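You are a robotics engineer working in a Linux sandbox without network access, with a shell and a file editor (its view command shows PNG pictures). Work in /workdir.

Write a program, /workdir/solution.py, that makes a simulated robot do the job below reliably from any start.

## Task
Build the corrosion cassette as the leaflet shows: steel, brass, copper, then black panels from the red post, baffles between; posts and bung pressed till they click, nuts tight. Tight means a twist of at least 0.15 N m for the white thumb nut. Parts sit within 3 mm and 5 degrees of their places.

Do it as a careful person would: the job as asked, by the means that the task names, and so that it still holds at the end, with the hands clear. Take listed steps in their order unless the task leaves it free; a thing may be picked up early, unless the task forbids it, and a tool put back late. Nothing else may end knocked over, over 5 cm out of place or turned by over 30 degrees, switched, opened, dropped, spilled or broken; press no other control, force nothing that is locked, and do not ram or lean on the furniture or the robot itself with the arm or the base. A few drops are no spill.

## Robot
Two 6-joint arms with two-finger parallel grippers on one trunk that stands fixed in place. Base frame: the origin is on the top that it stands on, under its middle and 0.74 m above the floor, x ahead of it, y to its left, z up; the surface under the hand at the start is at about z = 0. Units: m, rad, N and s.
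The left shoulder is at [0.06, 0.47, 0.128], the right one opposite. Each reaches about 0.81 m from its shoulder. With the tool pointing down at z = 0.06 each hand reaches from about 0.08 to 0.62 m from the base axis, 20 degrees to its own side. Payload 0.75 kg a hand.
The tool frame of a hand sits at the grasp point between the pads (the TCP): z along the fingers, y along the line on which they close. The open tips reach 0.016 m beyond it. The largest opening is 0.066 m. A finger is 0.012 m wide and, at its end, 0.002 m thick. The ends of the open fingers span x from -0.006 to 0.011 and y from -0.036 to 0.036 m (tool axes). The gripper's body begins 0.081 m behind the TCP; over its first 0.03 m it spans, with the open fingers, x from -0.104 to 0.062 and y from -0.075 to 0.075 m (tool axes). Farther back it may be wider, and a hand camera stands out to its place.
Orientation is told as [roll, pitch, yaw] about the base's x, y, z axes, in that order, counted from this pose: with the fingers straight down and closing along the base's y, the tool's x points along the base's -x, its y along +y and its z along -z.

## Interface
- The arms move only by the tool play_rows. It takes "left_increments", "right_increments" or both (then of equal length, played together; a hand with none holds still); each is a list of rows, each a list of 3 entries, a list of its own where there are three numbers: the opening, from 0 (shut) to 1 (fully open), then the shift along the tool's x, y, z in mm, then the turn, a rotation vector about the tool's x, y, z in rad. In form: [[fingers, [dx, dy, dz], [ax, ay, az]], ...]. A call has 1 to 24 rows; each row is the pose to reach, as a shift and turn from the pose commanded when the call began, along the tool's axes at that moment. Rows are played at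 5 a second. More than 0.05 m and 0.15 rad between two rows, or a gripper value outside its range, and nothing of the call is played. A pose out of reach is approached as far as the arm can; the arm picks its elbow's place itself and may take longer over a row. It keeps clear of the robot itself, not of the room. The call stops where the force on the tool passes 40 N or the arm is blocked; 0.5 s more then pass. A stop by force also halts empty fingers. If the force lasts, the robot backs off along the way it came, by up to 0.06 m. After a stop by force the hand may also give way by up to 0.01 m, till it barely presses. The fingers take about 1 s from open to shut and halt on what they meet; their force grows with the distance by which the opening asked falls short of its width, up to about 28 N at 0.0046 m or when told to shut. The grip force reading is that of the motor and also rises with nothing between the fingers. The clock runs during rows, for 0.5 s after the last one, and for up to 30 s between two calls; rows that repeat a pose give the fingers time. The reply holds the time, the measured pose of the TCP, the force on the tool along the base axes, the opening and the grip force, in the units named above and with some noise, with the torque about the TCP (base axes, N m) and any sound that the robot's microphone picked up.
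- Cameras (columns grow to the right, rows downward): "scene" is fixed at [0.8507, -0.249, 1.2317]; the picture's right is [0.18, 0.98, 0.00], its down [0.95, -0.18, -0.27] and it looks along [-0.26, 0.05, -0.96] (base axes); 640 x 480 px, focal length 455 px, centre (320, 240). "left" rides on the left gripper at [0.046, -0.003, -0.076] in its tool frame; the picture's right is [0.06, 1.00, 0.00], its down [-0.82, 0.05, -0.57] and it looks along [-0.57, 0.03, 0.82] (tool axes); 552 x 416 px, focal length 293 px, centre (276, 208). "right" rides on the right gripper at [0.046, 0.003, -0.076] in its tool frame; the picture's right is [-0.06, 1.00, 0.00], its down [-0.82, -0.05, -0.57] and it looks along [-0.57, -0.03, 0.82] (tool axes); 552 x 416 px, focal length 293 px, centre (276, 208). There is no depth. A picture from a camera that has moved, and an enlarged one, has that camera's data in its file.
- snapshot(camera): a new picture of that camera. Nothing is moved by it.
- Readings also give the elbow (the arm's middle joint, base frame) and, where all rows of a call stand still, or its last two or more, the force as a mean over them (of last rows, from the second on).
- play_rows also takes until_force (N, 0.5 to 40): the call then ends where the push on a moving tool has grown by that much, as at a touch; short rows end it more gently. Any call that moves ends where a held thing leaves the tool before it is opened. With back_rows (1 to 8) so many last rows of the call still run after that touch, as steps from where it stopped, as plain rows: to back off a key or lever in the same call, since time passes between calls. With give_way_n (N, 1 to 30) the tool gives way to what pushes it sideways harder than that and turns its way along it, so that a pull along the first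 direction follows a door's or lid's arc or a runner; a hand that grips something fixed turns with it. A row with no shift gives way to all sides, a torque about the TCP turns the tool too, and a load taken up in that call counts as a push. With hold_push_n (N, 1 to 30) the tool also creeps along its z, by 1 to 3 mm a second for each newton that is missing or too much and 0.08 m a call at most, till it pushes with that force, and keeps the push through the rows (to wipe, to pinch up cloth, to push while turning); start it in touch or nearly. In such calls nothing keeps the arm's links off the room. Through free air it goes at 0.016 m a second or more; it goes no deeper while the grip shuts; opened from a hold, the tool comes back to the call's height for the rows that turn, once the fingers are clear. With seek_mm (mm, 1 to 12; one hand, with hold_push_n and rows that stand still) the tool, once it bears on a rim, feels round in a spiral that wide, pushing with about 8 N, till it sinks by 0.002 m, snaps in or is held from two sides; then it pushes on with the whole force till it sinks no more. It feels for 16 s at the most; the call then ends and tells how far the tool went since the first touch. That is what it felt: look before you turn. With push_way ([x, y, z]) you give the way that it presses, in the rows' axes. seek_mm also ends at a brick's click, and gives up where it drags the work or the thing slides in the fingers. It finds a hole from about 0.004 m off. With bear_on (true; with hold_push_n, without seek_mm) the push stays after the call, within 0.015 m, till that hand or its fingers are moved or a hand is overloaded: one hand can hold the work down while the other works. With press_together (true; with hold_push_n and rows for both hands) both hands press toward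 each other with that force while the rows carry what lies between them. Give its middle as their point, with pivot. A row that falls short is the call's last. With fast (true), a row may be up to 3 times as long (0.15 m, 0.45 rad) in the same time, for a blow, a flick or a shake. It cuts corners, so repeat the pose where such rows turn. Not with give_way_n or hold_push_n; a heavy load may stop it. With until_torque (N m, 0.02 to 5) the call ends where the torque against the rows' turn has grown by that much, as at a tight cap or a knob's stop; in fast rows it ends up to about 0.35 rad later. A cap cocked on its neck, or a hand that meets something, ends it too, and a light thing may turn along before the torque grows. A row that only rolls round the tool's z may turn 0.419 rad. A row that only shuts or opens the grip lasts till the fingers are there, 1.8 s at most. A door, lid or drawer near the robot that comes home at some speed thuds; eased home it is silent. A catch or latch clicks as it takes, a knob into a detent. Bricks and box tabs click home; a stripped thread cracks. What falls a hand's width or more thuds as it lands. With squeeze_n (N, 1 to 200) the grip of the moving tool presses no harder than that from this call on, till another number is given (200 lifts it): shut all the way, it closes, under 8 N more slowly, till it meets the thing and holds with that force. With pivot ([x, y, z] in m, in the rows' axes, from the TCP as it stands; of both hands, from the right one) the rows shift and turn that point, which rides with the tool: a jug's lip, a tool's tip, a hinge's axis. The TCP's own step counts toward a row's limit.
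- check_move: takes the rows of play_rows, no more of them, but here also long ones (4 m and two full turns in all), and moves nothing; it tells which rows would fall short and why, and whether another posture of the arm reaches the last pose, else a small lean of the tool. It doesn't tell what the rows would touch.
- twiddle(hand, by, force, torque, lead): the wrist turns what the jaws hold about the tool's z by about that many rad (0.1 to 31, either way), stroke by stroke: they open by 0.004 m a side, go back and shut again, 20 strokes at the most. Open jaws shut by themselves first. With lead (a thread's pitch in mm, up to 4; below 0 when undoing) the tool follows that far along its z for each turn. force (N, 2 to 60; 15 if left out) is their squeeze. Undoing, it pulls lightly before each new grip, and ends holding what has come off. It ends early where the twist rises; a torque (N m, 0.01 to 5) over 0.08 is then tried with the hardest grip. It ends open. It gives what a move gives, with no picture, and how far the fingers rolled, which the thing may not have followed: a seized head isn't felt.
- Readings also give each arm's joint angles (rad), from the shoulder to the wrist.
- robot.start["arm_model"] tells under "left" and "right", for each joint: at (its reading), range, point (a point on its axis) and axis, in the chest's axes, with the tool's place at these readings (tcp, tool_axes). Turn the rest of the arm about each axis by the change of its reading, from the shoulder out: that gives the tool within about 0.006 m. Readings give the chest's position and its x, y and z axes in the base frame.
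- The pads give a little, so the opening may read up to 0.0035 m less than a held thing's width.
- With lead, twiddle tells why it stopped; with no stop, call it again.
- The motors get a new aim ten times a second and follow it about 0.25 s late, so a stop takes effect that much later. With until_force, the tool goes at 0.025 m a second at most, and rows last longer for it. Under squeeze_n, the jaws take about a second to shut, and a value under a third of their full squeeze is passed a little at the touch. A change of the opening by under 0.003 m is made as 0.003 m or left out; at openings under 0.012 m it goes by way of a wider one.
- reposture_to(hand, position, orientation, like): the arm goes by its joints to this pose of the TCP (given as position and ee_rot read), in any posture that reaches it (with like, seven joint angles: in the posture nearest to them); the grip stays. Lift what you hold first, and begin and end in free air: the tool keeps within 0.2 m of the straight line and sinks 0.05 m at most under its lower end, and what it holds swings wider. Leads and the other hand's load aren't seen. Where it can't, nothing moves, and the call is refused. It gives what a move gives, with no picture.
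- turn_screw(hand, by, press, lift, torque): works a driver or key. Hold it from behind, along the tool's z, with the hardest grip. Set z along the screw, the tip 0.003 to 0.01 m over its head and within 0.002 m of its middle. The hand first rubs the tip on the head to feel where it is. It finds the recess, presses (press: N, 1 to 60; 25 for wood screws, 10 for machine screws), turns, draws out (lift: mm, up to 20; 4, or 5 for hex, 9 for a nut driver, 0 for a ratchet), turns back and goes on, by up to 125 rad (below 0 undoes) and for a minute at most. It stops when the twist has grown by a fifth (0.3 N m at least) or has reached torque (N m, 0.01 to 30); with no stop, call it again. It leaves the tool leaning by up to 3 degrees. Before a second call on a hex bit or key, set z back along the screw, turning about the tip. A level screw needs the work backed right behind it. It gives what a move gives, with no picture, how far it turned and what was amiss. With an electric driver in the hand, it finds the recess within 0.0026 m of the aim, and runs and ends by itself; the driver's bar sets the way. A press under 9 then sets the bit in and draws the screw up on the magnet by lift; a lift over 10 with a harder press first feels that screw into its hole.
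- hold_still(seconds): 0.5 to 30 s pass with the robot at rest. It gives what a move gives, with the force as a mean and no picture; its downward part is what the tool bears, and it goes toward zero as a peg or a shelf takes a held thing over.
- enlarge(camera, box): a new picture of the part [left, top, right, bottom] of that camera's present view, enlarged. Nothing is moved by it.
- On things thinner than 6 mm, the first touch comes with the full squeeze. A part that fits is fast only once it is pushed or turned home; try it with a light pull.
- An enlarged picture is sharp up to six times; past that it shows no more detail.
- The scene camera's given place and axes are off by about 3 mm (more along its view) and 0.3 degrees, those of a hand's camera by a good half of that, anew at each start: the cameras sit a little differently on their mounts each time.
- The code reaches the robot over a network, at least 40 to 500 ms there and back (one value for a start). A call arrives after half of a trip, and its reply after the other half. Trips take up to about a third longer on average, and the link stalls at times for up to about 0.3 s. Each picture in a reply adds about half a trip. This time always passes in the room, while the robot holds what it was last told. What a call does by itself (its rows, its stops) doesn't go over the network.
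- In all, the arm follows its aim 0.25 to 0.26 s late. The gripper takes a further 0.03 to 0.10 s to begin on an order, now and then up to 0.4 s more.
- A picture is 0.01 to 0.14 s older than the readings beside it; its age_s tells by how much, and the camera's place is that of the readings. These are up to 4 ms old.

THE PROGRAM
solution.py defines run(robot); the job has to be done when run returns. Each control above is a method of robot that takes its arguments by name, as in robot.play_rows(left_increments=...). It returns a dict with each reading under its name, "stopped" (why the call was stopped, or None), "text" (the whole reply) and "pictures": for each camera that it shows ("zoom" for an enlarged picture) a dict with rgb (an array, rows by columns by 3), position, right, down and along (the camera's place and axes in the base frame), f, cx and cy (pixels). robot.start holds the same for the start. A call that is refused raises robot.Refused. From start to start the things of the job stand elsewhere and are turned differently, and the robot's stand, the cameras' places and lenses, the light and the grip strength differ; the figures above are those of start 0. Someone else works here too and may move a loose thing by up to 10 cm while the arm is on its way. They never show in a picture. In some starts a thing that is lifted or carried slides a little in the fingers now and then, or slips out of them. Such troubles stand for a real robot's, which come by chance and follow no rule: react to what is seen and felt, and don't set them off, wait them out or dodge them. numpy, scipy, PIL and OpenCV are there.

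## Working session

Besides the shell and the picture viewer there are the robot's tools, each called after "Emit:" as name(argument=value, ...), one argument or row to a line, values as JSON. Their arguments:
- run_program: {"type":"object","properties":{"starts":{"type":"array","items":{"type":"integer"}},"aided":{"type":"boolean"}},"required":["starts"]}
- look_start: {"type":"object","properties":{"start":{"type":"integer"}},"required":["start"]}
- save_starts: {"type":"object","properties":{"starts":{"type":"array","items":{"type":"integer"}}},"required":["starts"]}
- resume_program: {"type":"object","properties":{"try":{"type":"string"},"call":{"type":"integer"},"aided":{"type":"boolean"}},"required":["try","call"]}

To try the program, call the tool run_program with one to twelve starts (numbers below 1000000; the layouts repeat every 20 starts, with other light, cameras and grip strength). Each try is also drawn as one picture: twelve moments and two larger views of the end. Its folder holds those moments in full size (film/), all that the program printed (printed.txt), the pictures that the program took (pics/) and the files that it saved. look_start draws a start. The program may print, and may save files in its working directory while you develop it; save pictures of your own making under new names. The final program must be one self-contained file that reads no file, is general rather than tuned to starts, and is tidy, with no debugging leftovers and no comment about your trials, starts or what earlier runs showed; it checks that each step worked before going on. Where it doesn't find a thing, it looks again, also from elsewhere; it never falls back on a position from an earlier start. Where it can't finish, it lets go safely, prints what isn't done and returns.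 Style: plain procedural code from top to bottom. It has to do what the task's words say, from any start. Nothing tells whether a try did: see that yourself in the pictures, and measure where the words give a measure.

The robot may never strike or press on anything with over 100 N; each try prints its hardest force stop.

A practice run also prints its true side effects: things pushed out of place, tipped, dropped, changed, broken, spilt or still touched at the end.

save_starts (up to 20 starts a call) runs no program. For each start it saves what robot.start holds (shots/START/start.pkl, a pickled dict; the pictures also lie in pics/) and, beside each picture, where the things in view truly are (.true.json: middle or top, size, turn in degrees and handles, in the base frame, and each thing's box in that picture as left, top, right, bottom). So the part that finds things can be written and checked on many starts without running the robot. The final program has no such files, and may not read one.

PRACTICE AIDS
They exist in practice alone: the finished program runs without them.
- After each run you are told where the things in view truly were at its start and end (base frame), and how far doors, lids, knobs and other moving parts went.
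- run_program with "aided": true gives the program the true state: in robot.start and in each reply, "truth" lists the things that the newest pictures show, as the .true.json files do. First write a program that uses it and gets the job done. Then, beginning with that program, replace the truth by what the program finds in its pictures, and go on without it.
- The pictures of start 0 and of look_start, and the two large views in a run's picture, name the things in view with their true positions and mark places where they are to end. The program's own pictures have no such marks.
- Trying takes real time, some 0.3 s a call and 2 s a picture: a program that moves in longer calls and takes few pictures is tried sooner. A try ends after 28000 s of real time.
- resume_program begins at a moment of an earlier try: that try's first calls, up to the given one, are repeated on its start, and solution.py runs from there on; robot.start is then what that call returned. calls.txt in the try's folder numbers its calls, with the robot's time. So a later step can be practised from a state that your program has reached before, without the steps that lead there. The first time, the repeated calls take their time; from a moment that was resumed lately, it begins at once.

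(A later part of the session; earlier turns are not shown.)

```bash
cd /workdir/dev; cat p5_rows.py p5z_kinds.py p6_room.py p6t_travel.py
```

```text
# ---------------------------------------------------------------- moving along given joint angles

FULL_OPENING = 0.066
POSTURE_SAG = np.array([1.5, 4, 4, 2, 3, 2]) * 1e-3
STIFFNESS = np.array([60, 240, 280, 38, 100, 12])
AIM_NOISE = doubt(0.55, 0.13)


class Trouble(Exception):
    """A step did not work out as planned."""


def begin_drive(hand):
    """The aim leads each joint by a sag under its load, a friction band and a part that depends on the posture."""
    arm = ARM[hand]
    arm["lag"] = np.r_[0, -2.7, -2, -10, 0, 0, 2, 6.5, 7, 2, 2.5, 3, np.zeros(6)] * 1e-3
    spread = np.r_[np.zeros(6), 0.1, 0.6, 0.8, 6, 8, 8, 0.7, 1.5, 2, 0.7, 0.8, 0.8] * 1e-3
    arm["lag spread"] = np.diag(np.r_[spread, POSTURE_SAG] ** 2)
    lose_aim(hand)


def lose_aim(hand):
    arm = ARM[hand]
    arm["lead"] = np.zeros(6)
    arm["aim"] = tool_at(hand, arm["q"] + lag_terms(hand, arm["q"], arm["lead"]) @ arm["lag"])
    arm["lag spread"][:6], arm["lag spread"][:, :6] = 0, 0
    arm["lag spread"][:6, :6] = adjoint(arm["aim"]) @ doubt(5, 0.6) @ adjoint(arm["aim"]).T


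def lag_terms(hand, q, lead):
    T, elbow, wrist, _ = chain(hand, q)
    J, load = joint_motions(hand, q), np.zeros(6)
    for weight, point, count in ((6, (ARM[hand]["shoulder"] + 2 * elbow) / 3, 2), (9, (elbow + wrist) / 2, 3),
                                 (8, apply(T, [-0.01, 0, -0.125]), 6)):
        load[:count] -= weight * J[:, :count].T @ np.r_[Z, np.cross(point, Z)]
    return np.c_[np.diag(load), np.diag(lead * (1 + 0.14 * abs(load[1]) * np.eye(6)[1])), np.eye(6)]


def learn_lag(hand, began, free):
    """After a move: where each joint stands in its friction band and, in free air, what its lag really is."""
    arm = ARM[hand]
    q, P = arm["q"], arm["lag spread"]
    keep = np.exp(-np.linalg.norm(q - began) / 1.2) * 0.99
    arm["lag"][12:] *= keep
    P[18:] *= keep
    P[:, 18:] *= keep
    P[18:, 18:] += np.diag((1 - keep ** 2) * POSTURE_SAG ** 2)
    lag = joints_for(hand, arm["aim"]) - q
    sag = lag_terms(hand, q, np.zeros(6)) @ arm["lag"]
    band = lag_terms(hand, q, np.ones(6)) @ arm["lag"] - sag
    slid = (np.abs(q - began) > 0.003) & ((q - began) * arm["lead"] > 0)
    arm["lead"] = np.where(slid, np.sign(q - began), np.clip((lag - sag) / band, -1, 1))
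    if free and q[2] > 0.25:
        back = np.linalg.inv(joint_motions(hand, q))
        H = np.c_[-back, lag_terms(hand, q, arm["lead"])]
        noise = back @ adjoint(arm["aim"])
        noise = noise @ AIM_NOISE @ noise.T + np.diag(np.where(np.abs(arm["lead"]) < 1, 1.0, 0.2) ** 2 * band ** 2)
        gain = P @ H.T @ np.linalg.inv(H @ P @ H.T + noise)
        change = gain @ (lag - H[:, 6:] @ arm["lag"])
        arm["aim"] = frame_of(change[:6]) @ arm["aim"]
        arm["lag"] += change[6:]
        arm["lag"][6:12] = np.maximum(arm["lag"][6:12], 1e-3)
        P -= gain @ H @ P


def grips_well(hand, width):
    return max(width - 5 * MM, 0.4 * MM) < ARM[hand]["width"] < width + 3 * MM


def check_grips():
    """A hand whose fingers have met has lost its part."""
    for hand, arm in ARM.items():
        if arm["holds"] and arm["width"] < 0.4 * MM:
            name, arm["holds"] = arm["holds"], None
            attach(name, None)
            NODES[name]["known"] = False
            raise Trouble(f"the {name} has slipped out of the {hand} hand")


def play(hand, path, free=True, **options):
    """Play one row for each set of true joint angles, aiming past sag and friction. Tells why it stopped, if it did."""
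    arm = ARM[hand]
    goals = list(np.array(path) - NODES[hand + " joints"]["offsets"])
    while goals:
        at, began, aim, rows = arm["q"], arm["q"], arm["aim"], []
        while goals and len(rows) < 24:
            moving = np.abs(goals[0] - at) > 0.5e-3
            arm["lead"] = np.where(moving, np.sign(goals[0] - at), arm["lead"] * bool(rows))
            at = np.where(moving, goals[0], at)
            way = step_of(inv(aim) @ tool_at(hand, at + lag_terms(hand, at, arm["lead"]) @ arm["lag"]))
            length = max(np.linalg.norm(way[:3]) / 0.047, np.linalg.norm(way[3:]) / 0.14)
            aim = aim @ frame_of(way / np.ceil(max(length, 1)))
            goals = goals[int(length <= 1):]
            step = step_of(inv(arm["aim"]) @ aim)
            rows.append([arm["opening"] / FULL_OPENING, (step[:3] / MM).tolist(), step[3:].tolist()])
        stopped = call("play_rows", **{hand + "_increments": rows}, **options)["stopped"]
        if stopped:
            lose_aim(hand)
        else:
            arm["aim"] = aim
            learn_lag(hand, began, free and not goals)
        check_grips()
        if stopped:
            return stopped
    return None


def joints_to(hand, T):
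    """The true joint angles that bring the true tool to T."""
    return joints_for(hand, T @ inv(NODES[hand]["T"]))


def in_rows(hand, corners, pace=1.0):
    """Joint angles for rows along straight joint-space lines through the corners, eased at both ends."""
    fine = np.concatenate([np.linspace(a, b, 60, endpoint=False) for a, b in zip(corners, corners[1:])] + [corners[-1:]])
    tools = tool_at(hand, fine)
    shifts = np.linalg.norm(np.diff(tools[:, :3, 3], axis=0), axis=1) / 0.03
    turns = np.linalg.norm(rotvec(np.swapaxes(tools[:-1, :3, :3], 1, 2) @ tools[1:, :3, :3]), axis=1) / 0.1
    effort = np.r_[0, np.cumsum(np.maximum(np.maximum(shifts, turns), np.abs(np.diff(fine, axis=0)).max(1) / 0.14))] / pace
    count = int(np.ceil(effort[-1])) + 2
    steps = np.minimum(1, np.minimum(np.arange(1, count + 1) / 2.5, np.arange(count - 1, -1, -1) / 3) + 0.02)
    marks = np.cumsum(steps) / steps.sum() * effort[-1]
    return np.stack([np.interp(marks, effort, column) for column in fine.T], 1)


def line_to(hand, T, step=0.01):
    """Joint angles for rows along a straight line from where the tool is, with a row of rest at the end."""
    here = where(hand)
    way = step_of(inv(here) @ T)
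    count = int(max(np.linalg.norm(way[:3]) / step, np.linalg.norm(way[3:]) / 0.08)) + 1
    return joints_to(hand, np.array([between(here, T, min(1, (k + 1) / count)) for k in range(count + 1)]))


def miss_of(hand, T):
    step = step_of(inv(where(hand)) @ T)
    return max(np.linalg.norm(step[:3]), 0.08 * np.linalg.norm(step[3:]))


def settle(hand, T, within=1.0 * MM, tries=6):
    """Go straight to T in free air and correct until the readings agree."""
    for _ in range(tries):
        if miss_of(hand, T) < within or play(hand, line_to(hand, T)):
            break
    return miss_of(hand, T)


def lean_for(hand, point, force, torque=np.zeros(3)):
    """By how much each soft joint must be aimed past its place to bear on a point with a force and a torque."""
    return joint_motions(hand, joints(hand)).T @ np.r_[force, torque + np.cross(point, force)] / STIFFNESS


def set_fingers(hand, opening, squeeze=200):
    ARM[hand]["opening"] = float(np.clip(opening, 0, FULL_OPENING))
    row = [ARM[hand]["opening"] / FULL_OPENING, [0, 0, 0], [0, 0, 0]]
    return call("play_rows", **{hand + "_increments": [row] * 3}, squeeze_n=squeeze)


# ---------------------------------------------------------------- how each kind of part can lie and be held

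def grips_at(sites, closings, width, tilts, way=-Z, beyond=8, cost=0.0):
    """Tool frames in a part's frame: pads on a site, closing along a line, tilted about that line."""
    out = []
    for site in sites:
        for y in closings:
            for tilt in tilts:
                z = turn(y, tilt) @ way
                G = frame(np.c_[np.cross(y, z), y, z], np.array(site) * MM) @ shift(-3, 0, beyond - 16)
                out.append((G, width * MM, cost + (min(abs(tilt), 180 - abs(tilt)) / 60) ** 2))
    return out


def kind_of(form, symmetry, rolls, depth, crown, grips, drop=0, steady=0, clicks=False):
    """A kind of part. It may lie in any of the rolls and can be set down in the first few, as many as are steady.

    It goes into its place by depth, may be let go short of that by drop, and can be pushed on at its crown."""
    points = skin(form, 7)
    grips = [g for g in grips if gap_to(GRIPPER, apply(inv(g[0]), points)).min() > 6 * MM]
    frames, widths, costs = (np.array(column) for column in zip(*grips))
    low, high = points.min(0), points.max(0)
    hull = np.r_[form["corners"][ConvexHull(form["corners"]).vertices], points[RANDOM.permutation(len(points))[:40]]]
    return dict(form=form, skin=points, hull=hull, middle=(low + high) / 2, size=(high - low).max() / 2,
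                turns=frame(about(Z, np.arange(symmetry) * 2 * np.pi / symmetry)),
                rests=np.array([frame(turn(axis, degrees)) for axis, degrees in rolls]),
                depth=depth * MM, crown=shift(*crown), drop=drop * MM, steady=steady, clicks=clicks,
                grips=frames, widths=widths, costs=costs)


TILTS = range(-60, 61, 15)
STEEP = range(-90, 91, 15)
UPRIGHT, ON_SIDE, ON_OTHER_SIDE, ON_HEAD = ((X, degrees) for degrees in (0, 90, -90, 180))
KINDS = dict(
    bung=kind_of(BUNG, 24, (ON_SIDE, ON_HEAD, UPRIGHT), 9, (0, 0, 16),
                 grips_at([(0, 0, 9)], [Y], 18, range(-150, 151, 15), beyond=4)
                 + grips_at([(0, 0, 9)], [Y], 18, range(-150, 151, 15), beyond=2, cost=1.5)
                 + grips_at([(0, 0, 3.5)], [Z, -Z], 25, [0], X, 2.5, 3), steady=2, clicks=True),
    rail=kind_of(RAIL, 1, (UPRIGHT, ON_SIDE, ON_OTHER_SIDE, ON_HEAD), 14, (10, 0, 22), [
        grip for x, cost in ((10, 0), (30, 2)) for sites in [[(-x, 0, 13), (x, 0, 13)]] for grip in
        grips_at(sites, [Y, -Y], 14, [*TILTS, 150, 180, -150], cost=cost)
        + [g for way in (Y, -Y) for g in grips_at(np.subtract(sites, [0, 0, 2]), [Z, -Z], 22, (-30, 0, 30), way, 4, cost + 2)]]),
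    panel=kind_of(PANEL, 2, ((Y, 90),), 14, (0, 0, 60), grips_at([(0, 0, 50)], [X], 3, TILTS)
                  + grips_at([(0, -13, 50), (0, 13, 50)], [X], 3, STEEP, cost=0.3)
                  + grips_at([(0, 0, 30)], [Y], 50, (-90, 90), beyond=1.5, cost=4)),
    post=kind_of(POST, 4, (ON_SIDE, UPRIGHT), 13, (0, 0, 69), [
        grip for z, cost in ((58, 0), (40, 0.5), (22, 1)) for grip in
        grips_at([(0, 0, z)], [turn(Z, a) @ Y for a in (0, 30, 60)], 18, STEEP, beyond=7, cost=cost)], clicks=True),
    keeper=kind_of(KEEPER, 2, (UPRIGHT, ON_SIDE), 26, (0, 0, 12), [
        grip for x, cost in ((0, 0), (15, 0.7), (30, 2.5)) for sites in [[(-x, 0, 7.5), (x, 0, 7.5)]] for grip in
        grips_at(sites, [Y], 20, TILTS, beyond=6.5, cost=cost)
        + [g for way in (Y, -Y) for g in grips_at(np.subtract(sites, [0, 0, 1.5]), [Z], 12, (-30, 0, 30), way, 6, cost + 2)]], drop=4),
    nut=kind_of(NUT, 24, (UPRIGHT, ON_HEAD, ON_SIDE), 6.5, (0, 0, 21),
                grips_at([(0, 0, 14.5)], [Y], 27.4, range(-180, 180, 15), beyond=6), steady=3),
    tag=kind_of(TAG, 1, (ON_SIDE, ON_OTHER_SIDE), 14, (0, 0, 42),
                grips_at([(x, 0, 35) for x in (-12, 0, 12)], [Y, -Y], 3, STEEP, beyond=6)
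                + grips_at([(x, 0, 38) for x in (-13, 0, 13)], [Y, -Y], 3, TILTS, beyond=2.5, cost=1.5)
                + grips_at([(0, 0, 35)], [X, -X], 40, (-15, 0, 15), beyond=6, cost=0.5)
                + grips_at([(0, 0, 21)], [X, -X], 40, (-90, 90), beyond=1.5, cost=4), drop=7))


# ---------------------------------------------------------------- the room: what stands where, and how much space is left

GRID_CORNER, GRID_SIZE = np.array([-0.05, -0.8]), (900, 1600)
REACHES = np.array([0, 1, 2, 3, 5, 7, 10, 14, 20, 28, 38, 50, 65, 85], np.int16)
ROOM = {}
FINGER_SKINS = [np.r_[near[near[:, 2] > -20 * MM], far[far[:, 2] <= -20 * MM]]
                for near, far in ((skin(finger, 6), skin(finger, 14)) for finger in FINGERS)]
GRIPPER_SKIN = skin(GRIPPER, 17)
GRIPPER_WAKE = np.concatenate([points[gap_to(GRIPPER, points) > 6 * MM] for back in (20, 45) for points in [GRIPPER_SKIN - back * MM * Z]])
GIRTHS = np.r_[np.full(11, 0.032), np.full(4, 0.04)]


def things(but=(), held=True):
    """The shapes and frames of everything that is known to be there."""
    return [(node["form"], where(name)) for name, node in NODES.items()
            if node.get("known") and name not in but and (held or node["parent"] not in HANDS)]


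def finger_things(hand, forms=FINGERS):
    return [(form, where(hand) @ frame(p=side * ARM[hand]["width"] / 2 * Y)) for form, side in zip(forms, (-1, 1))]


def arm_things(hand):
    _, elbow, wrist, _ = chain(hand, joints(hand))
    ends = ((ARM[hand]["shoulder"], elbow), (elbow, wrist))
    return (finger_things(hand) + [(GRIPPER, where(hand))]
            + [(form, frame(swing(Z, b - a), a)) for form, (a, b) in zip(LINKS, ends)])


def map_room(but=()):
    """Draw the heights of all that stands still, and the greatest height within each of several reaches."""
    heights = np.zeros(GRID_SIZE, np.int16)
    for form, T in things(but, held=False) + [(FOOT, frame(p=ARM[hand]["shoulder"] * [1, 1, 0])) for hand in HANDS]:
        for body in form["solids"]:
            corners = (apply(T, body["corners"])[:, :2] - GRID_CORNER) / MM
            low, high = np.clip([np.floor(corners.min(0)), np.ceil(corners.max(0)) + 1], 0, GRID_SIZE).astype(int)
            cells = np.stack(np.mgrid[low[0]:high[0], low[1]:high[1]], -1) * MM + GRID_CORNER
            normals = body["planes"][:, :3] @ T[:3, :3].T + 1e-9 * Z
            limits = (normals @ T[:3, 3] - body["planes"][:, 3] - cells @ normals[:, :2].T) / normals[:, 2]
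            top, bottom = limits[..., normals[:, 2] > 0].min(-1), limits[..., normals[:, 2] < 0].max(-1)
            patch = heights[low[0]:high[0], low[1]:high[1]]
            patch[:] = np.maximum(patch, np.where(top > bottom, np.rint(top / MM), 0))
    layers = [heights]
    for reach in range(1, REACHES[-1] + 1):
        heights = cv2.dilate(heights, cv2.getStructuringElement(cv2.MORPH_RECT if reach % 2 else cv2.MORPH_CROSS, (3, 3)))
        if reach in REACHES:
            layers.append(heights)
    ROOM["relief"] = np.stack(layers, -1).reshape(-1, len(REACHES))


def relief_at(points):
    cells = np.clip(np.rint((points[..., :2] - GRID_CORNER) / MM).astype(np.int32), 0, np.subtract(GRID_SIZE, 1))
    return ROOM["relief"].take(cells[..., 0] * GRID_SIZE[1] + cells[..., 1], 0)


def room_at(points):
    """About how far each point is from all that stands still; below zero it is inside."""
    above = np.rint(points[..., 2:] / MM).astype(np.int16) - relief_at(points)
    return np.minimum(above, REACHES).max(-1) * MM


def hand_points(opening, wake=False):
    """Points on a hand, in its tool frame, and the room that each needs round it; its wake is where it comes from."""
    fingers = [points + side * opening / 2 * Y for points, side in zip(FINGER_SKINS, (-1, 1))]
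    points = np.concatenate(fingers + [GRIPPER_SKIN] + [GRIPPER_WAKE] * wake)
    return points, np.interp(points[:, 2], [-0.085, -0.055, -0.02], [10 * MM, 4 * MM, 0])


def link_points(hand, q):
    """The middles of balls, of the sizes in GIRTHS, that cover an arm's links."""
    _, elbow, wrist, axes = chain(hand, q)
    shoulder = ARM[hand]["shoulder"]
    return np.stack([shoulder + s * (elbow - shoulder) for s in np.linspace(0.4, 1, 5)]
                    + [elbow + side * 0.027 * axes[2] for side in (-1, 1)]
                    + [elbow + s * (wrist - elbow) for s in np.linspace(0.125, 1, 8)], -2)


def link_room(links):
    above = (links[..., 2:] / MM - relief_at(links)).clip(0, REACHES[-1])
    return (np.hypot(above, 0.87 * REACHES).min(-1) * MM - GIRTHS).min(-1, initial=1)


def load_points(hand):
    """The same as hand_points for the hand as it is now, with what it holds."""
    points, needs = hand_points(max(ARM[hand]["width"], ARM[hand]["opening"]))
    if ARM[hand]["holds"]:
        node = NODES[ARM[hand]["holds"]]
        more = apply(node["T"], node["kind"]["skin"])
        points, needs = np.r_[points, more], np.r_[needs, np.zeros(len(more))]
    return points, needs


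def room_for(hand, q, alone=False):
    """The least room round an arm and its load, the other arm included, at each set of joint angles."""
    points, needs = load_points(hand)
    links, other = link_points(hand, q), OTHER[hand]
    points = apply(tool_at(hand, q), points)
    room = np.concatenate([np.minimum(room_at(points), 0.78 - np.abs(points[..., 1])), np.ones(links.shape[:-1])], -1)
    points = np.concatenate([points, links], -2)
    for cloud, radius in () if alone else ((apply(where(other), load_points(other)[0]), 3 * MM),
                                           (link_points(other, joints(other)), 0.04)):
        near = ((points > cloud.min(0) - 0.11) & (points < cloud.max(0) + 0.11)).all(-1)
        room[near] = np.minimum(room[near], cKDTree(cloud).query(points[near], distance_upper_bound=radius + 0.07)[0] - radius)
    return np.minimum((room - np.r_[needs, GIRTHS]).min(-1), link_room(links))


# ---------------------------------------------------------------- getting about

def strain(q):
    """What a posture costs: an elbow near straight is clumsy, and so is any joint near its end."""
    near_end = np.delete(np.minimum(q - LOWEST, HIGHEST - q), 2, -1).min(-1)
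    cost = np.interp(q[..., 2], [0.33, 0.5, 0.7, 1.0], [6, 2.5, 0.8, 0]) + np.interp(near_end, [0, 0.2], [1.5, 0])
    return np.where(leeway(q) < 0, np.inf, cost)


def resting_posture(hand):
    return np.array([SIDE[hand] * 0.45, -0.3, 2.0, 0, 1.3, 0])


def shortfall(hand, corners):
    """How much room a way through joint space lacks; little is asked for near its ends."""
    path = in_rows(hand, np.array(corners), 0.6)
    path = np.r_[[corners[0]], path]
    room = room_for(hand, path)
    gone = np.r_[0, np.cumsum(np.linalg.norm(np.diff(tool_at(hand, path)[:, :3, 3], axis=0), axis=1))]
    wanted = np.minimum(np.minimum(room[0] + 0.25 * gone, room[-1] + 0.25 * (gone[-1] - gone)) - 3 * MM, 25 * MM)
    return (wanted - room).max()


def route_to(hand, goal):
    """The shortest way with room enough: straight, lifted at either end, or drawn in on the way."""
    start, up, routes = joints(hand), np.eye(6)[1], []
    for first in (0, 0.1, 0.2, 0.35, 0.55):
        for last in (0, 0.1, 0.2, 0.35, 0.55):
            a, b = start - first * up, goal - last * up
            routes.append([start, a, b, goal])
            if first == last:
                routes += [[start, a, (a + b) / 2 + np.array([0, -1, 1, 0, 0, 0]) * tuck, b, goal] for tuck in (0.3, 0.7)]
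                routes += [[start, a, np.r_[p[:k], q[k:]], b, goal] for p, q in ((a, b), (b, a)) for k in (1, 3)]
    routes = [route for route in routes if leeway(np.array(route)).min() >= min(leeway(start), leeway(goal), 0) - 0.05]
    routes.sort(key=lambda route: np.linalg.norm(np.diff(route, axis=0) * [1, 1, 0.7, 0.3, 0.3, 0.2], axis=1).sum())
    best = (np.inf, None)
    for route in routes:
        best = min(best, (shortfall(hand, route), route), key=lambda pair: pair[0])
        if best[0] <= 0:
            break
    return best


def travel(hand, goal, make_way=True):
    """Go to a posture round everything; the other arm makes way if it has to."""
    other = OTHER[hand]
    for _ in range(3):
        if make_way and room_for(hand, goal[None], alone=True)[0] > room_for(hand, goal[None])[0] < 15 * MM:
            rest(other)
        lack, route = route_to(hand, goal)
        if lack > 5 * MM and make_way and np.abs(joints(other) - resting_posture(other)).max() > 0.1:
            rest(other)
            lack, route = route_to(hand, goal)
        if lack > 18 * MM:
            raise Trouble(f"no free way for the {hand} arm")
        if not play(hand, in_rows(hand, np.array(route))):
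            return
    raise Trouble(f"the {hand} arm is held up on its way")


def rest(hand):
    if np.abs(joints(hand) - resting_posture(hand)).max() > 0.05:
        travel(hand, resting_posture(hand), False)
```

```bash
cd /workdir/dev; cat p7_look.py p9a_plan.py
```

```text
# ---------------------------------------------------------------- measuring with the cameras

def plain_view(camera):
    """The whole field of a camera as it stands, without taking a picture."""
    picture = LINK["first pictures"][camera]
    return dict(rgb=picture["rgb"], T=where(camera + " lens"), f=picture["f"],
                centre=np.array([picture["cx"], picture["cy"]]) - 0.5)


def take_picture(camera, corners=None):
    """A new picture, enlarged to hold the given pixels of the whole field."""
    size = np.array(plain_view(camera)["rgb"].shape[1::-1])
    low, high = (0 * size, size) if corners is None else (corners.min(0).clip(0, size), corners.max(0).clip(0, size))
    half = max(1 / 6, ((high - low) / size).max()) * size / 2
    if half[0] > 0.45 * size[0]:
        picture = call("snapshot", camera=camera)["pictures"][camera]
    else:
        middle = np.clip((low + high) / 2, half, size - half)
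        edges = np.rint(np.r_[middle - half, middle + half]).astype(int).tolist()
        picture = call("enlarge", camera=camera, box=edges)["pictures"]["zoom"]
    creep = np.eye(4) if camera == "scene" else inv(ARM[camera]["read"] @ ARM[camera]["mount"]) @ camera_frame(picture)
    return dict(view_of(picture, where(camera + " lens") @ creep), camera=camera, creep=creep)


def picture_of(camera, points, margin=0.012):
    around = (points[:, None] + margin * np.r_[np.eye(3), -np.eye(3)]).reshape(-1, 3)
    return take_picture(camera, project(plain_view(camera), around))


def screens_for(camera, but):
    """All that may hide something from a camera."""
    out = things(but)
    for hand in HANDS:
        out += finger_things(hand) if hand == camera else arm_things(hand)
    return out


def group_of(name):
    """A thing's own shape with the parts that sit fast on it."""
    names = [other for other, node in NODES.items() if node["parent"] == name and node.get("fast")]
    return [name] + names, [(NODES[name]["form"], np.eye(4))] + [(NODES[n]["form"], NODES[n]["T"]) for n in names]


def refresh(view):
    """Give a view the place of its camera as it is now believed to be."""
    view["T"] = where(view["camera"] + " lens") @ view["creep"]
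    return view


def try_fit(name, view, spread=0, parts=None, screens=None):
    """Fit a thing to a picture without believing it yet."""
    lens = refresh(view)["camera"] + " lens"
    names, parts = ([name], parts) if parts else group_of(name)
    prior = 2 * spread_against(name, lens) + doubt(0.5, 0.2) + spread
    screens = screens_for(view["camera"], names) if screens is None else screens
    T, information, share, count = fit([view], parts, where(name), prior, screens)
    step = step_of(inv(where(name)) @ T)
    return dict(name=name, lens=lens, T=T, step=step, information=information, share=share, count=count,
                pull=(information + np.linalg.inv(prior)) @ step)


def believe(found, floor=doubt(0.12, 0.08)):
    """Take a fit into the belief; no picture is trusted to better than about a tenth of a millimetre."""
    soften = np.linalg.inv(np.eye(6) + found["information"] @ floor)
    learn(sway_against(found["name"], found["lens"]), soften @ found["information"], soften @ found["pull"])


def measure(name, view, least=None, stray=None):
    """Measure a thing in a picture: True if it is there, False if not, None if it is out of sight.

    If it fits badly where it should be, it is looked for as far off as it may have strayed or the arm may have bent."""
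    bent = 5 * FLEX * (view["camera"] in HANDS and NODES[name]["parent"] != view["camera"])
    found = try_fit(name, view)
    least = least or (0.5 if NODES[name]["form"] is NUT else 0.7)
    if found["count"] < 25:
        return None
    for size in (0.1, 1) if stray is not None else ():
        if found["share"] < least + 0.15:
            farther = try_fit(name, view, size * (stray + bent))
            if farther["count"] > 0.5 * found["count"] and farther["share"] > max(least, found["share"]) + 0.06 + 4 / found["count"]:
                loosen(name, size * stray)
                loosen(view["camera"] if bent.any() else name, size * bent)
                found = farther
    if found["share"] >= least:
        believe(found)
    return found["share"] >= least


def corners_of(name):
    return apply(where(name), NODES[name]["form"]["corners"])


def learn_lens(hand):
    """The open fingertips show where the lens sits on its hand."""
    parts = [(form, inv(where(hand)) @ T) for form, T in finger_things(hand, FINGERTIPS)]
    found = try_fit(hand, take_picture(hand), parts=parts, screens=[])
    if found["share"] > 0.75:
        believe(found)


def sight(hand, tool, groups, screens):
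    """How much of each group of points a hand's camera would see from a tool frame; the worst seen counts most."""
    view = dict(plain_view(hand), T=tool @ NODES[hand + " lens"]["T"])
    own = [(form, tool @ inv(where(hand)) @ T) for form, T in finger_things(hand)]
    points = np.concatenate(groups)
    seen = inside(view, project(view, points), 15) & ((points - view["T"][:3, 3]) @ view["T"][:3, 2] > 0.03)
    seen[seen] = ~hidden(points[seen], view["T"][:3, 3], own, 3 * MM)
    seen[seen] = ~hidden(points[seen], view["T"][:3, 3], screens)
    shares = [part.mean() for part in np.split(seen, np.cumsum([len(group) for group in groups])[:-1])]
    return (np.min(shares) + np.mean(shares)) / 2


def aim_camera(hand, groups, distance, liking, but=(), content=0.0):
    """Bring a hand's camera to where it sees the groups of points well, from a direction that it likes.

    It stays where it is if that costs less than it is content with, or about as little as any other place."""
    count, target = 5000, np.mean([group.mean(0) for group in groups], 0)
    ways = unit(RANDOM.normal(size=(count, 3)))
    ways[:, 2] = np.abs(ways[:, 2])
    sideways = unit(np.cross(ways, RANDOM.normal(size=(count, 3))))
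    R = np.stack([sideways, np.cross(-ways, sideways), -ways], -1) @ about(X, RANDOM.uniform(-0.4, 0.05, count))
    cameras = frame(R, target + ways * distance * RANDOM.uniform(0.8, 2, (count, 1)))
    tools = np.r_[where(hand)[None], cameras @ inv(NODES[hand + " lens"]["T"])]
    q = joints_to(hand, tools)
    eyes = (tools @ NODES[hand + " lens"]["T"])[:, :3, 3] - target
    costs = 0.5 * strain(q) + 3 * np.abs(np.log(np.linalg.norm(eyes, axis=1) / distance)) + liking(unit(eyes))
    costs[1:] += 0.7 + 0.3 * np.linalg.norm(q[1:] - q[0], axis=1)
    order = np.r_[0, np.argsort(costs[1:])[:900] + 1]
    order = order[np.isfinite(costs[order])]
    screens, best = things(but) + arm_things(OTHER[hand]), (np.inf, None)
    for batch in np.array_split(order, 45):
        if len(batch) and costs[batch].min() < best[0]:
            for k in batch[room_for(hand, q[batch]) > np.where(batch, 30 * MM, 20 * MM)]:
                cost = costs[k] + 8 * (1 - sight(hand, tools[k], groups, screens)) if costs[k] < best[0] else np.inf
                best = min(best, (cost - 100 * (k == 0 and cost < content), k), key=lambda pair: pair[0])
    if best[1]:
        travel(hand, q[best[1]], False)
    return best[1] is not None


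# ---------------------------------------------------------------- planning: which hand, which grip, and what lies between

STANDOFF = shift(0, 0, -45)
GAPE, SLACK = 13 * MM, 6 * MM
HANDOVER, STAGING = 3.0, 4.0


def crowding(room):
    return np.where(room < -1.5 * MM, np.inf, np.interp(room / MM, [-1.5, 0, 2, 4, 7, 12], [10, 5, 2.5, 1.2, 0.4, 0]))


def tool_costs(hand, tools, openings, wake=True):
    """What it costs to work at tool frames, with the fingers open so wide, coming from behind and leaving upward.

    At a price, the gripper's body makes do with less room than it needs."""
    q = joints_to(hand, tools)
    costs, openings = strain(q), np.broadcast_to(openings, q.shape[:-1])
    good = np.isfinite(costs)
    for near in (moved(tools[good], 0.04 * Z), tools[good] @ STANDOFF):
        costs[good] += 0.3 * strain(joints_to(hand, near))
    flat = costs.reshape(-1)
    for opening in np.unique(openings):
        points, needs = hand_points(opening, wake)
        chosen = np.flatnonzero(np.isfinite(costs) & (openings == opening))
        for some in np.array_split(chosen, len(chosen) // 500 + 1):
            room = room_at(apply(tools.reshape(-1, 4, 4)[some], points)) - needs
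            room = np.maximum(room, room / (1 + 0.26 * needs / MM)).min(-1, initial=1)
            flat[some] += crowding(room) + crowding(0.7 * link_room(link_points(hand, q.reshape(-1, 6)[some])))
    return costs


def spot_costs(hand, kind, spots, grips, openings, wake=True):
    """The same for a part at each spot, turned in each of its like ways and held in each grip."""
    return tool_costs(hand, spots[:, None, None] @ kind["turns"][:, None] @ grips, openings, wake)


def pair_costs(kind, grips, widths):
    """What it costs the other hand to take over from each of the grips, by each like turn and grip of its own."""
    pairs = inv(grips)[:, None, None] @ kind["turns"][:, None] @ kind["grips"]
    apart = np.degrees(np.arccos(pairs[..., 2, 2].clip(-1, 1)))
    costs = np.where((apart > 44) & (apart < 151), np.abs(apart - 90) / 60 + 8 * (kind["size"] < 0.02), np.inf)
    for width in np.unique(kind["widths"]):
        points, needs = (column[::2] for column in hand_points(width + GAPE))
        for k, own in enumerate(widths):
            chosen = np.isfinite(costs[k]) & (kind["widths"] == width)
            taker = apply(pairs[k][chosen], points)
            folded = np.abs(taker[..., 1:2]) * Y + taker * [1, 0, 1]
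            gaps = [gap_to(GRIPPER, taker) - 6 * MM] + [gap_to(FINGERS[1], folded - o / 2 * Y) for o in (own, own + GAPE)]
            costs[k][chosen] += crowding((np.min(gaps, 0) - needs).min(-1, initial=1) - 2 * MM)
    return costs + HANDOVER


def free_spots(kind):
    """Flat, empty places that both arms come near, with the part set down on them in each steady way."""
    points = np.array([(x, y, 0) for x in np.arange(0.24, 0.66, 0.01) for y in np.arange(-0.4, 0.4, 0.01)])
    relief = relief_at(points)
    around = relief_at(points[:, None] + ring_points(0.026, 0))[..., 0]
    points[:, 2] = relief[:, 0] * MM
    flat = (relief[:, REACHES == 28][:, 0] <= relief[:, 0] + 1) & (around.min(1) >= relief[:, 0] - 1) & (relief[:, 0] < 22)
    far = np.max([np.linalg.norm(points - ARM[hand]["shoulder"], axis=1) for hand in HANDS], 0)
    chosen = []
    for k in np.argsort(far + 0.0004 * (relief[:, -3:] - relief[:, :1]).mean(1)):
        if flat[k] and len(chosen) < 10 and all(np.linalg.norm(points[k] - other) > 0.055 for other in chosen):
            chosen.append(points[k])
    poses = [frame(turn(Z, yaw)) @ pose for pose in kind["rests"][:kind["steady"]]
             for yaw in (range(0, 360, 20) if abs(pose[2, 2]) < 0.5 else [0])]
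    poses = [moved(T, -apply(T, kind["middle"]) * [1, 1, 0] - apply(T, kind["hull"])[:, 2].min() * Z) for T in poses]
    return np.array([moved(T, point) for point in chosen for T in poses]).reshape(-1, 4, 4)


def prospects(name, goal, handing, staging):
    """For each hand and grip, the least that is left to pay until the part is in its place."""
    kind = NODES[name]["kind"]
    goal = moved(where("base") @ goal, kind["drop"] * Z)
    left = {hand: spot_costs(hand, kind, goal[None], kind["grips"], kind["widths"] + SLACK, False).min((0, 1)) + kind["costs"]
            for hand in HANDS}
    spots = free_spots(kind) if staging and kind["steady"] else np.zeros((0, 4, 4))
    at_spots = {hand: spot_costs(hand, kind, spots, kind["grips"], kind["widths"] + GAPE).min(1) for hand in HANDS}
    if handing and "pairs" not in kind:
        kind["pairs"] = pair_costs(kind, kind["grips"], kind["widths"]).min(1)
    for _ in range(3):
        from_spots = np.min([(at_spots[hand] + left[hand]).min(1) for hand in HANDS], 0) + STAGING
        for hand in HANDS:
            onward = (at_spots[hand] + from_spots[:, None]).min(0, initial=np.inf)
            if handing:
                onward = np.minimum(onward, (kind["pairs"] + left[OTHER[hand]]).min(1))
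            left[hand] = np.minimum(left[hand], onward + kind["costs"])
    return dict(left=left, goal=goal, spots=spots, from_spots=from_spots)


def least(costs):
    """The least of the costs and where it stands."""
    if not costs.size:
        return np.inf, None
    return costs.min(), np.unravel_index(costs.argmin(), costs.shape)


def best_take(name, plan, askew):
    """The cost, hand, grip, width and skew with which to take up a part. Met askew, a bar tips square to the pads."""
    kind, options = NODES[name]["kind"], []
    for degrees in (0, -12, 12, -22, 22) if askew and kind["size"] > 0.1 else [0]:
        skew = shift(0, 0, 10) @ frame(turn(X, degrees)) @ shift(0, 0, -10 - abs(degrees) / 7)
        for hand in HANDS:
            costs = spot_costs(hand, kind, where(name)[None], kind["grips"] @ skew, kind["widths"] + GAPE)[0] + plan["left"][hand]
            cost, (t, g) = least(costs + RANDOM.uniform(0, 0.01 + NODES[name].get("misses", 0), costs.shape))
            options.append((cost + abs(degrees) / 5, hand, kind["turns"][t] @ kind["grips"][g], kind["widths"][g], skew))
    return min(options, key=lambda option: option[0])


def best_next(name, plan, handing):
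    """The cost of going on with a held part, what to do with it next, and where or with which grip."""
    node = NODES[name]
    kind, hand, grip, width = node["kind"], node["parent"], inv(node["T"])[None], node["width"]
    cost, (_, t, _) = least(spot_costs(hand, kind, plan["goal"][None], grip, width + SLACK, False))
    options = [(cost, "insert", kind["turns"][t])]
    cost, at = least(spot_costs(hand, kind, plan["spots"], grip, width + GAPE)[..., 0] + plan["from_spots"][:, None])
    if at:
        options.append((cost, "set down", plan["spots"][at[0]] @ kind["turns"][at[1]]))
    if handing:
        costs = pair_costs(kind, grip, [width])[0] + plan["left"][OTHER[hand]]
        order = [np.unravel_index(k, costs.shape) for k in np.argsort(costs, None)[:6] if np.isfinite(costs.flat[k])]
        options.append((costs.min(), "hand over", [(kind["turns"][t] @ kind["grips"][g], kind["widths"][g]) for t, g in order]))
    return min(options, key=lambda option: option[0])


def meeting(name, grip):
    """Joint angles for the hand that holds a part, at which the other hand can take it in this grip."""
    giver, count = NODES[name]["parent"], 6000
    taker, pair = OTHER[giver], NODES[name]["T"] @ grip
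    places = RANDOM.uniform([0.3, -0.25, 0.1], [0.58, 0.25, 0.3], (count, 3))
    tools = frame(Rotation.from_quat(RANDOM.normal(size=(count, 4))).as_matrix(), places)
    q = {giver: joints_to(giver, tools), taker: joints_to(taker, tools @ pair)}
    costs = strain(q[giver]) + strain(q[taker]) + 0.3 * strain(joints_to(taker, tools @ pair @ STANDOFF))
    costs += 0.3 * strain(joints_to(giver, tools @ STANDOFF)) + 12 * places[:, 2] + 0.01 * relief_at(places)[:, -4]
    costs += 0.3 * (np.abs(q[giver][:, 3]) + np.abs(q[taker][:, 3]))
    for k in np.argsort(costs)[:150]:
        links = {hand: link_points(hand, q[hand][k]) for hand in HANDS}
        bodies = {giver: apply(tools[k], load_points(giver)[0]), taker: apply(tools[k] @ pair, hand_points(0.03)[0])}
        apart = min(cKDTree(links[hand]).query(np.r_[links[OTHER[hand]], bodies[OTHER[hand]]])[0].min() for hand in HANDS)
        room = min(min(room_at(bodies[hand]).min(), link_room(links[hand])) for hand in HANDS)
        if np.isfinite(costs[k]) and apart > 0.1 and room > 0.027:
            return q[giver][k]
    return None
```

```bash
cd /workdir/dev; cat p9b_handle.py
```

```text
# ---------------------------------------------------------------- handling parts

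FIXTURES = ("base", "board", "rack")
PADS = np.array([3, 0, 12]) * MM


def in_tool_axes(name, millimetres, degrees):
    """A doubt about a held part that is given at the pads, along the tool's axes."""
    carry = adjoint(inv(NODES[name]["T"]) @ frame(p=PADS))
    return carry @ doubt(np.array(millimetres), np.array(degrees)) @ carry.T


def may_have_slid(name):
    """How far off a thing is looked for. A held one slides only along the pads, a large one only along the table."""
    node = NODES[name]
    if node["parent"] in HANDS:
        return in_tool_axes(name, [8, 1, 8], [4, 15, 2])
    if name in FIXTURES:
        return upright_doubt(where(name), [8, 8, 0], [0, 0, 3])
    return doubt(0, 0) if node.get("done") else doubt(4, 7) if "place" in node else doubt(10, 12)


def after_contact(name):
    """A touch may have shifted a thing a little on the table, or in the fingers."""
    held = NODES[name]["parent"] in HANDS
    loosen(name, in_tool_axes(name, [1, 0.3, 1], [2, 2, 1]) if held else upright_doubt(where(name), [0.6, 0.6, 0], [0, 0, 0.25]))


def hold(hand, name, grip, width):
    """Note a part as held. The pads centre it and square it; along them it stays as it was met."""
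    met = step_of(inv(where(hand)) @ where(name) @ grip) * [1, 0, 1, 0, 1, 0]
    for arm in ARM.values():
        arm["holds"] = None if arm["holds"] == name else arm["holds"]
    set_node(name, frame_of(met) @ inv(grip), np.zeros((6, 6)), hand, width=width, known=True)
    loosen(name, in_tool_axes(name, [1.2, 0.5, 1.2], [2.5, 2.5, 1.5]))
    ARM[hand]["holds"] = name


def let_go(hand, parent, gap):
    name, ARM[hand]["holds"] = ARM[hand]["holds"], None
    set_fingers(hand, NODES[name]["width"] + gap)
    attach(name, parent)
    loosen(name, doubt(1.5, 2.5))


def back_off(hand):
    """Draw a hand back along its fingers, or more steeply if something stands behind it."""
    back = -0.045 * where(hand)[:3, 2]
    ways = [line_to(hand, moved(where(hand), back + share * (0.045 * Z - back))) for share in (0, 0.4, 0.8)]
    play(hand, max(ways, key=lambda way: min(room_at(apply(tool_at(hand, way), GRIPPER_SKIN)).min(), 10 * MM)), free=False)


def look(camera, names, points):
    """Take a picture of some points and measure some things in it; tells of each whether it is there."""
    view = picture_of(camera, points)
    return [measure(name, view, stray=may_have_slid(name)) for name in names]


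def rule_out_lookalikes(name, view):
    """From afar a loose part may be mistaken for itself turned over or, if it is a rail, moved along by some teeth."""
    kind, T = NODES[name]["kind"], where(name)
    others = [frame(turn(axis, 180), kind["middle"]) @ frame(p=-kind["middle"]) for axis in (X, Y, Z)]
    others = [] if kind is KINDS["panel"] or kind is KINDS["tag"] else others[:1] if len(kind["turns"]) > 1 else others
    others += [shift(x, 0, 0) for x in SLOTS if x and kind is KINDS["rail"]]
    screens, spread, fits = screens_for(view["camera"], [name]), doubt(2.5, np.clip(0.2 / kind["size"], 1.5, 8)), []
    for other in [np.eye(4)] + others:
        found, _, share, count = fit([refresh(view)], [(kind["form"], np.eye(4))], T @ other, spread, screens, most=1500)
        fits.append((count * (share - 0.6) * (1 if fits else 1.08) - 10 * bool(fits), found))
    best = max(range(len(fits)), key=lambda k: fits[k][0])
    if best and fits[best][0] > 0:
        set_node(name, fits[best][1], spread)
        measure(name, view)


def close_in(hand, name, grip, width):
    """Come up to a part, look at it, put the fingers round it and shut them. False if it lies otherwise than planned."""
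    node, planned = NODES[name], where(name) @ grip
    ARM[hand]["opening"] = min(FULL_OPENING, width + 36 * MM)
    travel(hand, joints_to(hand, planned @ STANDOFF), node["parent"] not in HANDS)
    view = picture_of(hand, np.r_[corners_of(name), apply(planned, patch((-30, 30), (-30, 30), [15]))])
    for fixture in FIXTURES:
        measure(fixture, view, stray=may_have_slid(fixture))
    seen = measure(name, view, stray=may_have_slid(name) + doubt(2, 1))
    if node["parent"] is None:
        rule_out_lookalikes(name, view)
        seen = seen or measure(name, view)
    if not seen:
        raise Trouble(f"the {name} is not where it was")
    off = step_of(inv(planned) @ where(name) @ grip)
    if np.linalg.norm(off[:3]) > 9 * MM or np.linalg.norm(off[3:]) > 0.2:
        return False
    ARM[hand]["opening"] = min(FULL_OPENING, width + GAPE)
    if all(settle(hand, where(name) @ grip @ shift(0, 0, -back), within * MM, 4) < 5.5 * MM for back, within in ((28, 2), (0, 1))):
        set_fingers(hand, 0)
        if grips_well(hand, width):
            return True
        set_fingers(hand, width + GAPE)
    back_off(hand)
    raise Trouble(f"the {hand} hand has missed the {name}")


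def check_hold(name):
    """See how a part sits in its hand."""
    loosen(name, in_tool_axes(name, [1, 0.2, 1], [1, 2, 0.5]))
    return look(NODES[name]["parent"], [name], corners_of(name))[0]


def take(hand, name, grip, width, skew):
    """Take up a part and lift it clear."""
    support = NODES[name]["parent"]
    if close_in(hand, name, grip @ skew, width):
        hold(hand, name, grip, width)
        play(hand, line_to(hand, moved(where(hand), 0.035 * Z), 6 * MM), free=False)
        if support:
            after_contact(support)
        check_hold(name)


def hand_over(name, grips):
    """Pass a part to the other hand, in the first of the grips for which the arms can meet."""
    giver = NODES[name]["parent"]
    taker = OTHER[giver]
    for grip, width in grips:
        posture = meeting(name, grip)
        if posture is not None:
            break
    else:
        raise Trouble("the hands cannot meet")
    travel(giver, posture)
    before = NODES[name]["T"]
    check_hold(name)
    if not has_slid(name, before) and close_in(taker, name, grip, width):
        gap = NODES[name]["width"] + GAPE
        ARM[giver]["holds"] = None
        set_fingers(giver, gap)
        hold(taker, name, grip, width)
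        back_off(giver)
        check_hold(name)


def has_slid(name, before):
    """Whether a held part sits so differently in its hand that the plan for it no longer stands."""
    pads = apply(inv(before), PADS) - apply(inv(NODES[name]["T"]), PADS)
    return np.linalg.norm(pads) > 4 * MM or angle(before[:3, 2], NODES[name]["T"][:3, 2]) > 7


def tool_for(name, T):
    """The tool frame that brings a held part to T."""
    return T @ inv(NODES[name]["T"])


def set_down(name, spot):
    """Put a part down for a while."""
    hand, before = NODES[name]["parent"], NODES[name]["T"]
    travel(hand, joints_to(hand, tool_for(name, moved(spot, 0.03 * Z))))
    check_hold(name)
    if has_slid(name, before):
        return
    settle(hand, tool_for(name, moved(spot, 6 * MM * Z)), 2 * MM)
    play(hand, line_to(hand, tool_for(name, moved(spot, -1.5 * MM * Z)), 3 * MM), free=False)
    let_go(hand, None, GAPE)
    back_off(hand)
    if not look(hand, FIXTURES + (name,), np.r_[corners_of(name), apply(spot, patch((-30, 30), (-30, 30), (-30, 30)))])[-1]:
        raise Trouble(f"the {name} has not stayed where it was put")


# ---------------------------------------------------------------- putting parts in their places

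def seat_points(name, goal):
    """Points on the lower end of a held part, and points round the mouth of its place."""
    kind = NODES[name]["kind"]
    low = kind["skin"][kind["skin"][:, 2] < kind["skin"][:, 2].min() + 22 * MM]
    low = low[RANDOM.permutation(len(low))[:40]]
    mouth = apply(where("base") @ goal, low * [1, 1, 0] + (low[:, 2].min() + kind["depth"] + 2 * MM) * Z)
    return apply(where(name), low), mouth


def watch(name, goal, hands):
    """See from the hands how a part stands against its place, and from above too if they leave a doubt."""
    points = np.r_[corners_of(name), seat_points(name, goal)[1], apply(where("base") @ goal, patch((-35, 35), (-35, 35), [0]))]
    names = ["base"] + ["keeper"] * (NODES[name]["kind"] is KINDS["nut"]) + [name]
    seen = [look(hand, names, points) for hand in hands]
    if np.trace(spread_against(name, "base")[:3, :3]) > (0.8 * MM) ** 2 or not all(np.any(np.equal(seen, True), 0)):
        seen.append(look("scene", names, points))
    if not any(any(verdicts[:-1]) for verdicts in seen):
        raise Trouble("the base is not where it should be")
    if not any(verdicts[-1] for verdicts in seen):
        raise Trouble(f"the {name} is not where it should be")


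def offset_of(name, goal):
    """How far a part's middle is from its place, along the axes of that place, and by how many degrees it is off."""
    kind, T = NODES[name]["kind"], inv(where("base") @ goal) @ where(name)
    turned = angle(T[:3, 2], Z) if len(kind["turns"]) > 4 else np.degrees(np.linalg.norm(rotvec(T[:3, :3])))
    return apply(T, kind["middle"]) - kind["middle"], turned


def bear_down(hand, name, forces):
    """Push a part straight down, harder and harder, till it clicks. If it leans, its top is drawn upright."""
    aim, start, clicks = where(hand), where(hand)[:3, 3], LINK["clicks"]
    lean, held = lean_for(hand, where(name)[:3, 3], -Z), ARM[hand]["holds"]
    for force in forces:
        if NODES[name]["kind"]["clicks"] and (held or force == forces[0]):
            lever = (apply(where(hand), PADS) - where(name)[:3, 3])[2] + 3 * MM
            aim = moved(aim, np.clip(-lever * where(name)[:3, 2] * [1, 1, 0], -2 * MM, 2 * MM))
        aim[2, 3] = where(hand)[2, 3]
        stopped = play(hand, joints_to(hand, aim) + np.outer([0.85, 1, 1, 1, 1], force * lean), free=False)
        if stopped or LINK["clicks"] > clicks or np.linalg.norm(where(hand)[:3, 3] - start) > 12 * MM:
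            break
        if held:
            after_contact(name)
            look(OTHER[hand], ["base", name], np.r_[corners_of(name), apply(where(name), patch((-35, 35), (-35, 35), [0]))])
    play(hand, joints(hand) + np.outer([0.5, 0, 0], force * lean), free=False)
    after_contact("base")


def lower(name, goal, aside):
    """Bring a held part down into its place, and press it if it is a push fit. If it stands on the rim, draw it up again."""
    node = NODES[name]
    hand, kind, clicks = node["parent"], node["kind"], LINK["clicks"]

    def above(height):
        return tool_for(name, moved(where("base") @ goal, aside + height * Z))

    def offset():
        after_contact(name)
        after_contact("base")
        watch(name, goal, (OTHER[hand], hand))
        return offset_of(name, goal)[0]

    settle(hand, above(kind["depth"] + 3 * MM), 0.8 * MM)
    for height in (max(kind["depth"] - 6 * MM, 0), kind["drop"] - 1.5 * MM):
        play(hand, line_to(hand, above(height), 2.5 * MM), free=False)
        if offset_of(name, goal)[0][2] > max(height + 2.5 * MM, kind["depth"] - 4 * MM):
            break
    off = offset()
    if kind["clicks"] and LINK["clicks"] == clicks and (np.linalg.norm(off[:2]) < 2 * MM or off[2] < kind["depth"] - 2 * MM):
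        bear_down(hand, name, range(8, 33, 4))
        off = offset()
    node["clicked"] = LINK["clicks"] > clicks
    if node["clicked"] or off[2] < max(kind["drop"] + 2 * MM, kind["depth"] - (2.5 if kind["clicks"] else 4) * MM):
        return True
    play(hand, line_to(hand, moved(where(hand), 8 * MM * Z), 4 * MM), free=False)
    return False


def insert(name, goal):
    """Put a held part in its place and let go of it."""
    node = NODES[name]
    hand, kind, before = node["parent"], node["kind"], node["T"]
    other = OTHER[hand]
    travel(hand, joints_to(hand, tool_for(name, moved(where("base") @ goal, (kind["depth"] + 20 * MM) * Z))))
    loosen(name, in_tool_axes(name, [1, 0.2, 1], [1, 2, 0.5]))
    ARM[other]["opening"] = FULL_OPENING
    own = unit((where(hand + " lens")[:3, 3] - where(name)[:3, 3]) * [1, 1, 0])
    aim_camera(other, [*seat_points(name, goal), apply(where(name), kind["hull"][-40:])], max(0.15, 1.8 * kind["size"]),
               lambda ways: 4 * np.abs(ways[:, 2] - 0.62) + 1.5 * (ways @ own) ** 2, [name], 4.0)
    watch(name, goal, (other, hand))
    for attempt in range(6):
        if has_slid(name, before):
            return
        settle(hand, tool_for(name, moved(where("base") @ goal, (kind["depth"] + 5 * MM) * Z)), 1.5 * MM)
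        watch(name, goal, (other, hand))
        if not has_slid(name, before) and lower(name, goal, turn(Z, 90 * attempt) @ X * MM * (attempt > 1)):
            break
    else:
        raise Trouble(f"the {name} does not go into its place")
    fall = offset_of(name, goal)[0][2] * (node["clicked"] or not kind["clicks"])
    let_go(hand, "base", SLACK)
    node.update(T=moved(node["T"], -fall * Z), place=goal)
    loosen(name, doubt(fall / MM * Z, 0))
    back_off(hand)
    watch(name, goal, (other, hand))


def push_home(name, forces):
    """Push on the crown of a part that stands in its place, with the lowest corners of the fingertips.

    A push fit that leans is pushed on its high side."""
    kind = NODES[name]["kind"]
    neck = 8 * MM * (kind is KINDS["post"])
    pokes = [grip @ shift(4.5 * np.sign(grip[2, 0] - 0.1), 0, 0) for grip, _, _ in grips_at([(0, 0, 0)], [Y], 0, TILTS, beyond=0)]
    pokes = kind["crown"] @ KINDS["nut"]["turns"][:, None] @ np.array(pokes)
    map_room([name])
    leaning = 3 * (1 + pokes[..., 2, 2]) + np.abs(pokes[..., 0, 1]) * (kind is KINDS["tag"])
    costs = np.array([tool_costs(hand, where(name) @ pokes, 2.5 * neck) + leaning for hand in HANDS])
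    cost, (k, *at) = least(costs + RANDOM.uniform(0, 0.3, costs.shape))
    if not np.isfinite(cost):
        raise Trouble(f"the {name} cannot be reached to push it home")
    hand, poke = HANDS[k], pokes[tuple(at)]
    map_room()
    ARM[hand]["opening"] = FULL_OPENING / 2
    travel(hand, joints_to(hand, where(name) @ poke @ STANDOFF))
    watch(name, NODES[name]["place"], [hand])
    slant = where(name)[:3, 2] * [1, 1, 0] * (kind is KINDS["bung"])
    touch = moved(where(name) @ poke, -unit(slant) * min(4 * MM, 0.08 * np.linalg.norm(slant)))
    ARM[hand]["opening"] = 2.5 * neck
    settle(hand, moved(touch, 6 * MM * Z))
    set_fingers(hand, 0)
    clicks, high = LINK["clicks"], np.clip(offset_of(name, NODES[name]["place"])[0][2], 1.5 * MM, 1.5 * MM if kind["clicks"] else 1)
    play(hand, line_to(hand, moved(touch, -high * Z), 2.5 * MM), free=False)
    bear_down(hand, name, forces)
    NODES[name]["clicked"] |= LINK["clicks"] > clicks
    loosen(name, doubt(np.array([1, 1, 4]), 4))
    set_fingers(hand, 2.5 * neck)
    back_off(hand)
    set_fingers(hand, FULL_OPENING / 2)
    watch(name, NODES[name]["place"], [hand])


def is_seated(name):
    """Whether a part that was put in its place sits there as it should; if it only stands high or leans, it is pushed home."""
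    node, kind = NODES[name], NODES[name]["kind"]
    for last in (False, False, False, True):
        off, turned = offset_of(name, node["place"])
        low = off[2] < (3 if kind is KINDS["nut"] else 1.8) * MM
        if kind["clicks"] and node["clicked"]:
            if last or low and turned < 3.5:
                return True
        elif np.linalg.norm(off[:2]) > 4 * MM or turned > 8 + 8 * kind["clicks"] or off[2] > kind["depth"] - 2.5 * MM:
            return False
        elif low and (last or not kind["clicks"]):
            return True
        if not last:
            push_home(name, (4, 8) if not kind["clicks"] else range(12, 25 if node["clicked"] else 37, 4))
    return False


def bring(names, goal):
    """Bring one of these parts to a place on the base, and tell which."""
    for _ in range(14):
        names = [name for name in names if NODES[name]["parent"] in HANDS or "place" in NODES[name]] or names
        if "place" in NODES[names[0]]:
            if is_seated(names[0]):
                return names[0]
            del NODES[names[0]]["place"]
        held = NODES[names[0]]["parent"] in HANDS
        for handing, staging, enough in ((False, False, 4.5), (True, False, 11), (True, True, np.inf)):
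            map_room(names if len(names) == 1 else ())
            plan, options = prospects(names[0], goal, handing, staging), []
            for name in names:
                map_room([name])
                options.append((best_next(name, plan, handing) if held else best_take(name, plan, staging)) + (name,))
            cost, what, *how, name = min(options, key=lambda option: option[0])
            if cost < enough:
                break
        else:
            raise Trouble(f"there is no way to handle the {names[0]}")
        map_room()
        if not held:
            take(what, name, *how)
        elif what == "hand over":
            hand_over(name, *how)
        elif what == "set down":
            set_down(name, *how)
        else:
            insert(name, goal @ how[0])
    raise Trouble(f"the {names[0]} does not get to its place")
```

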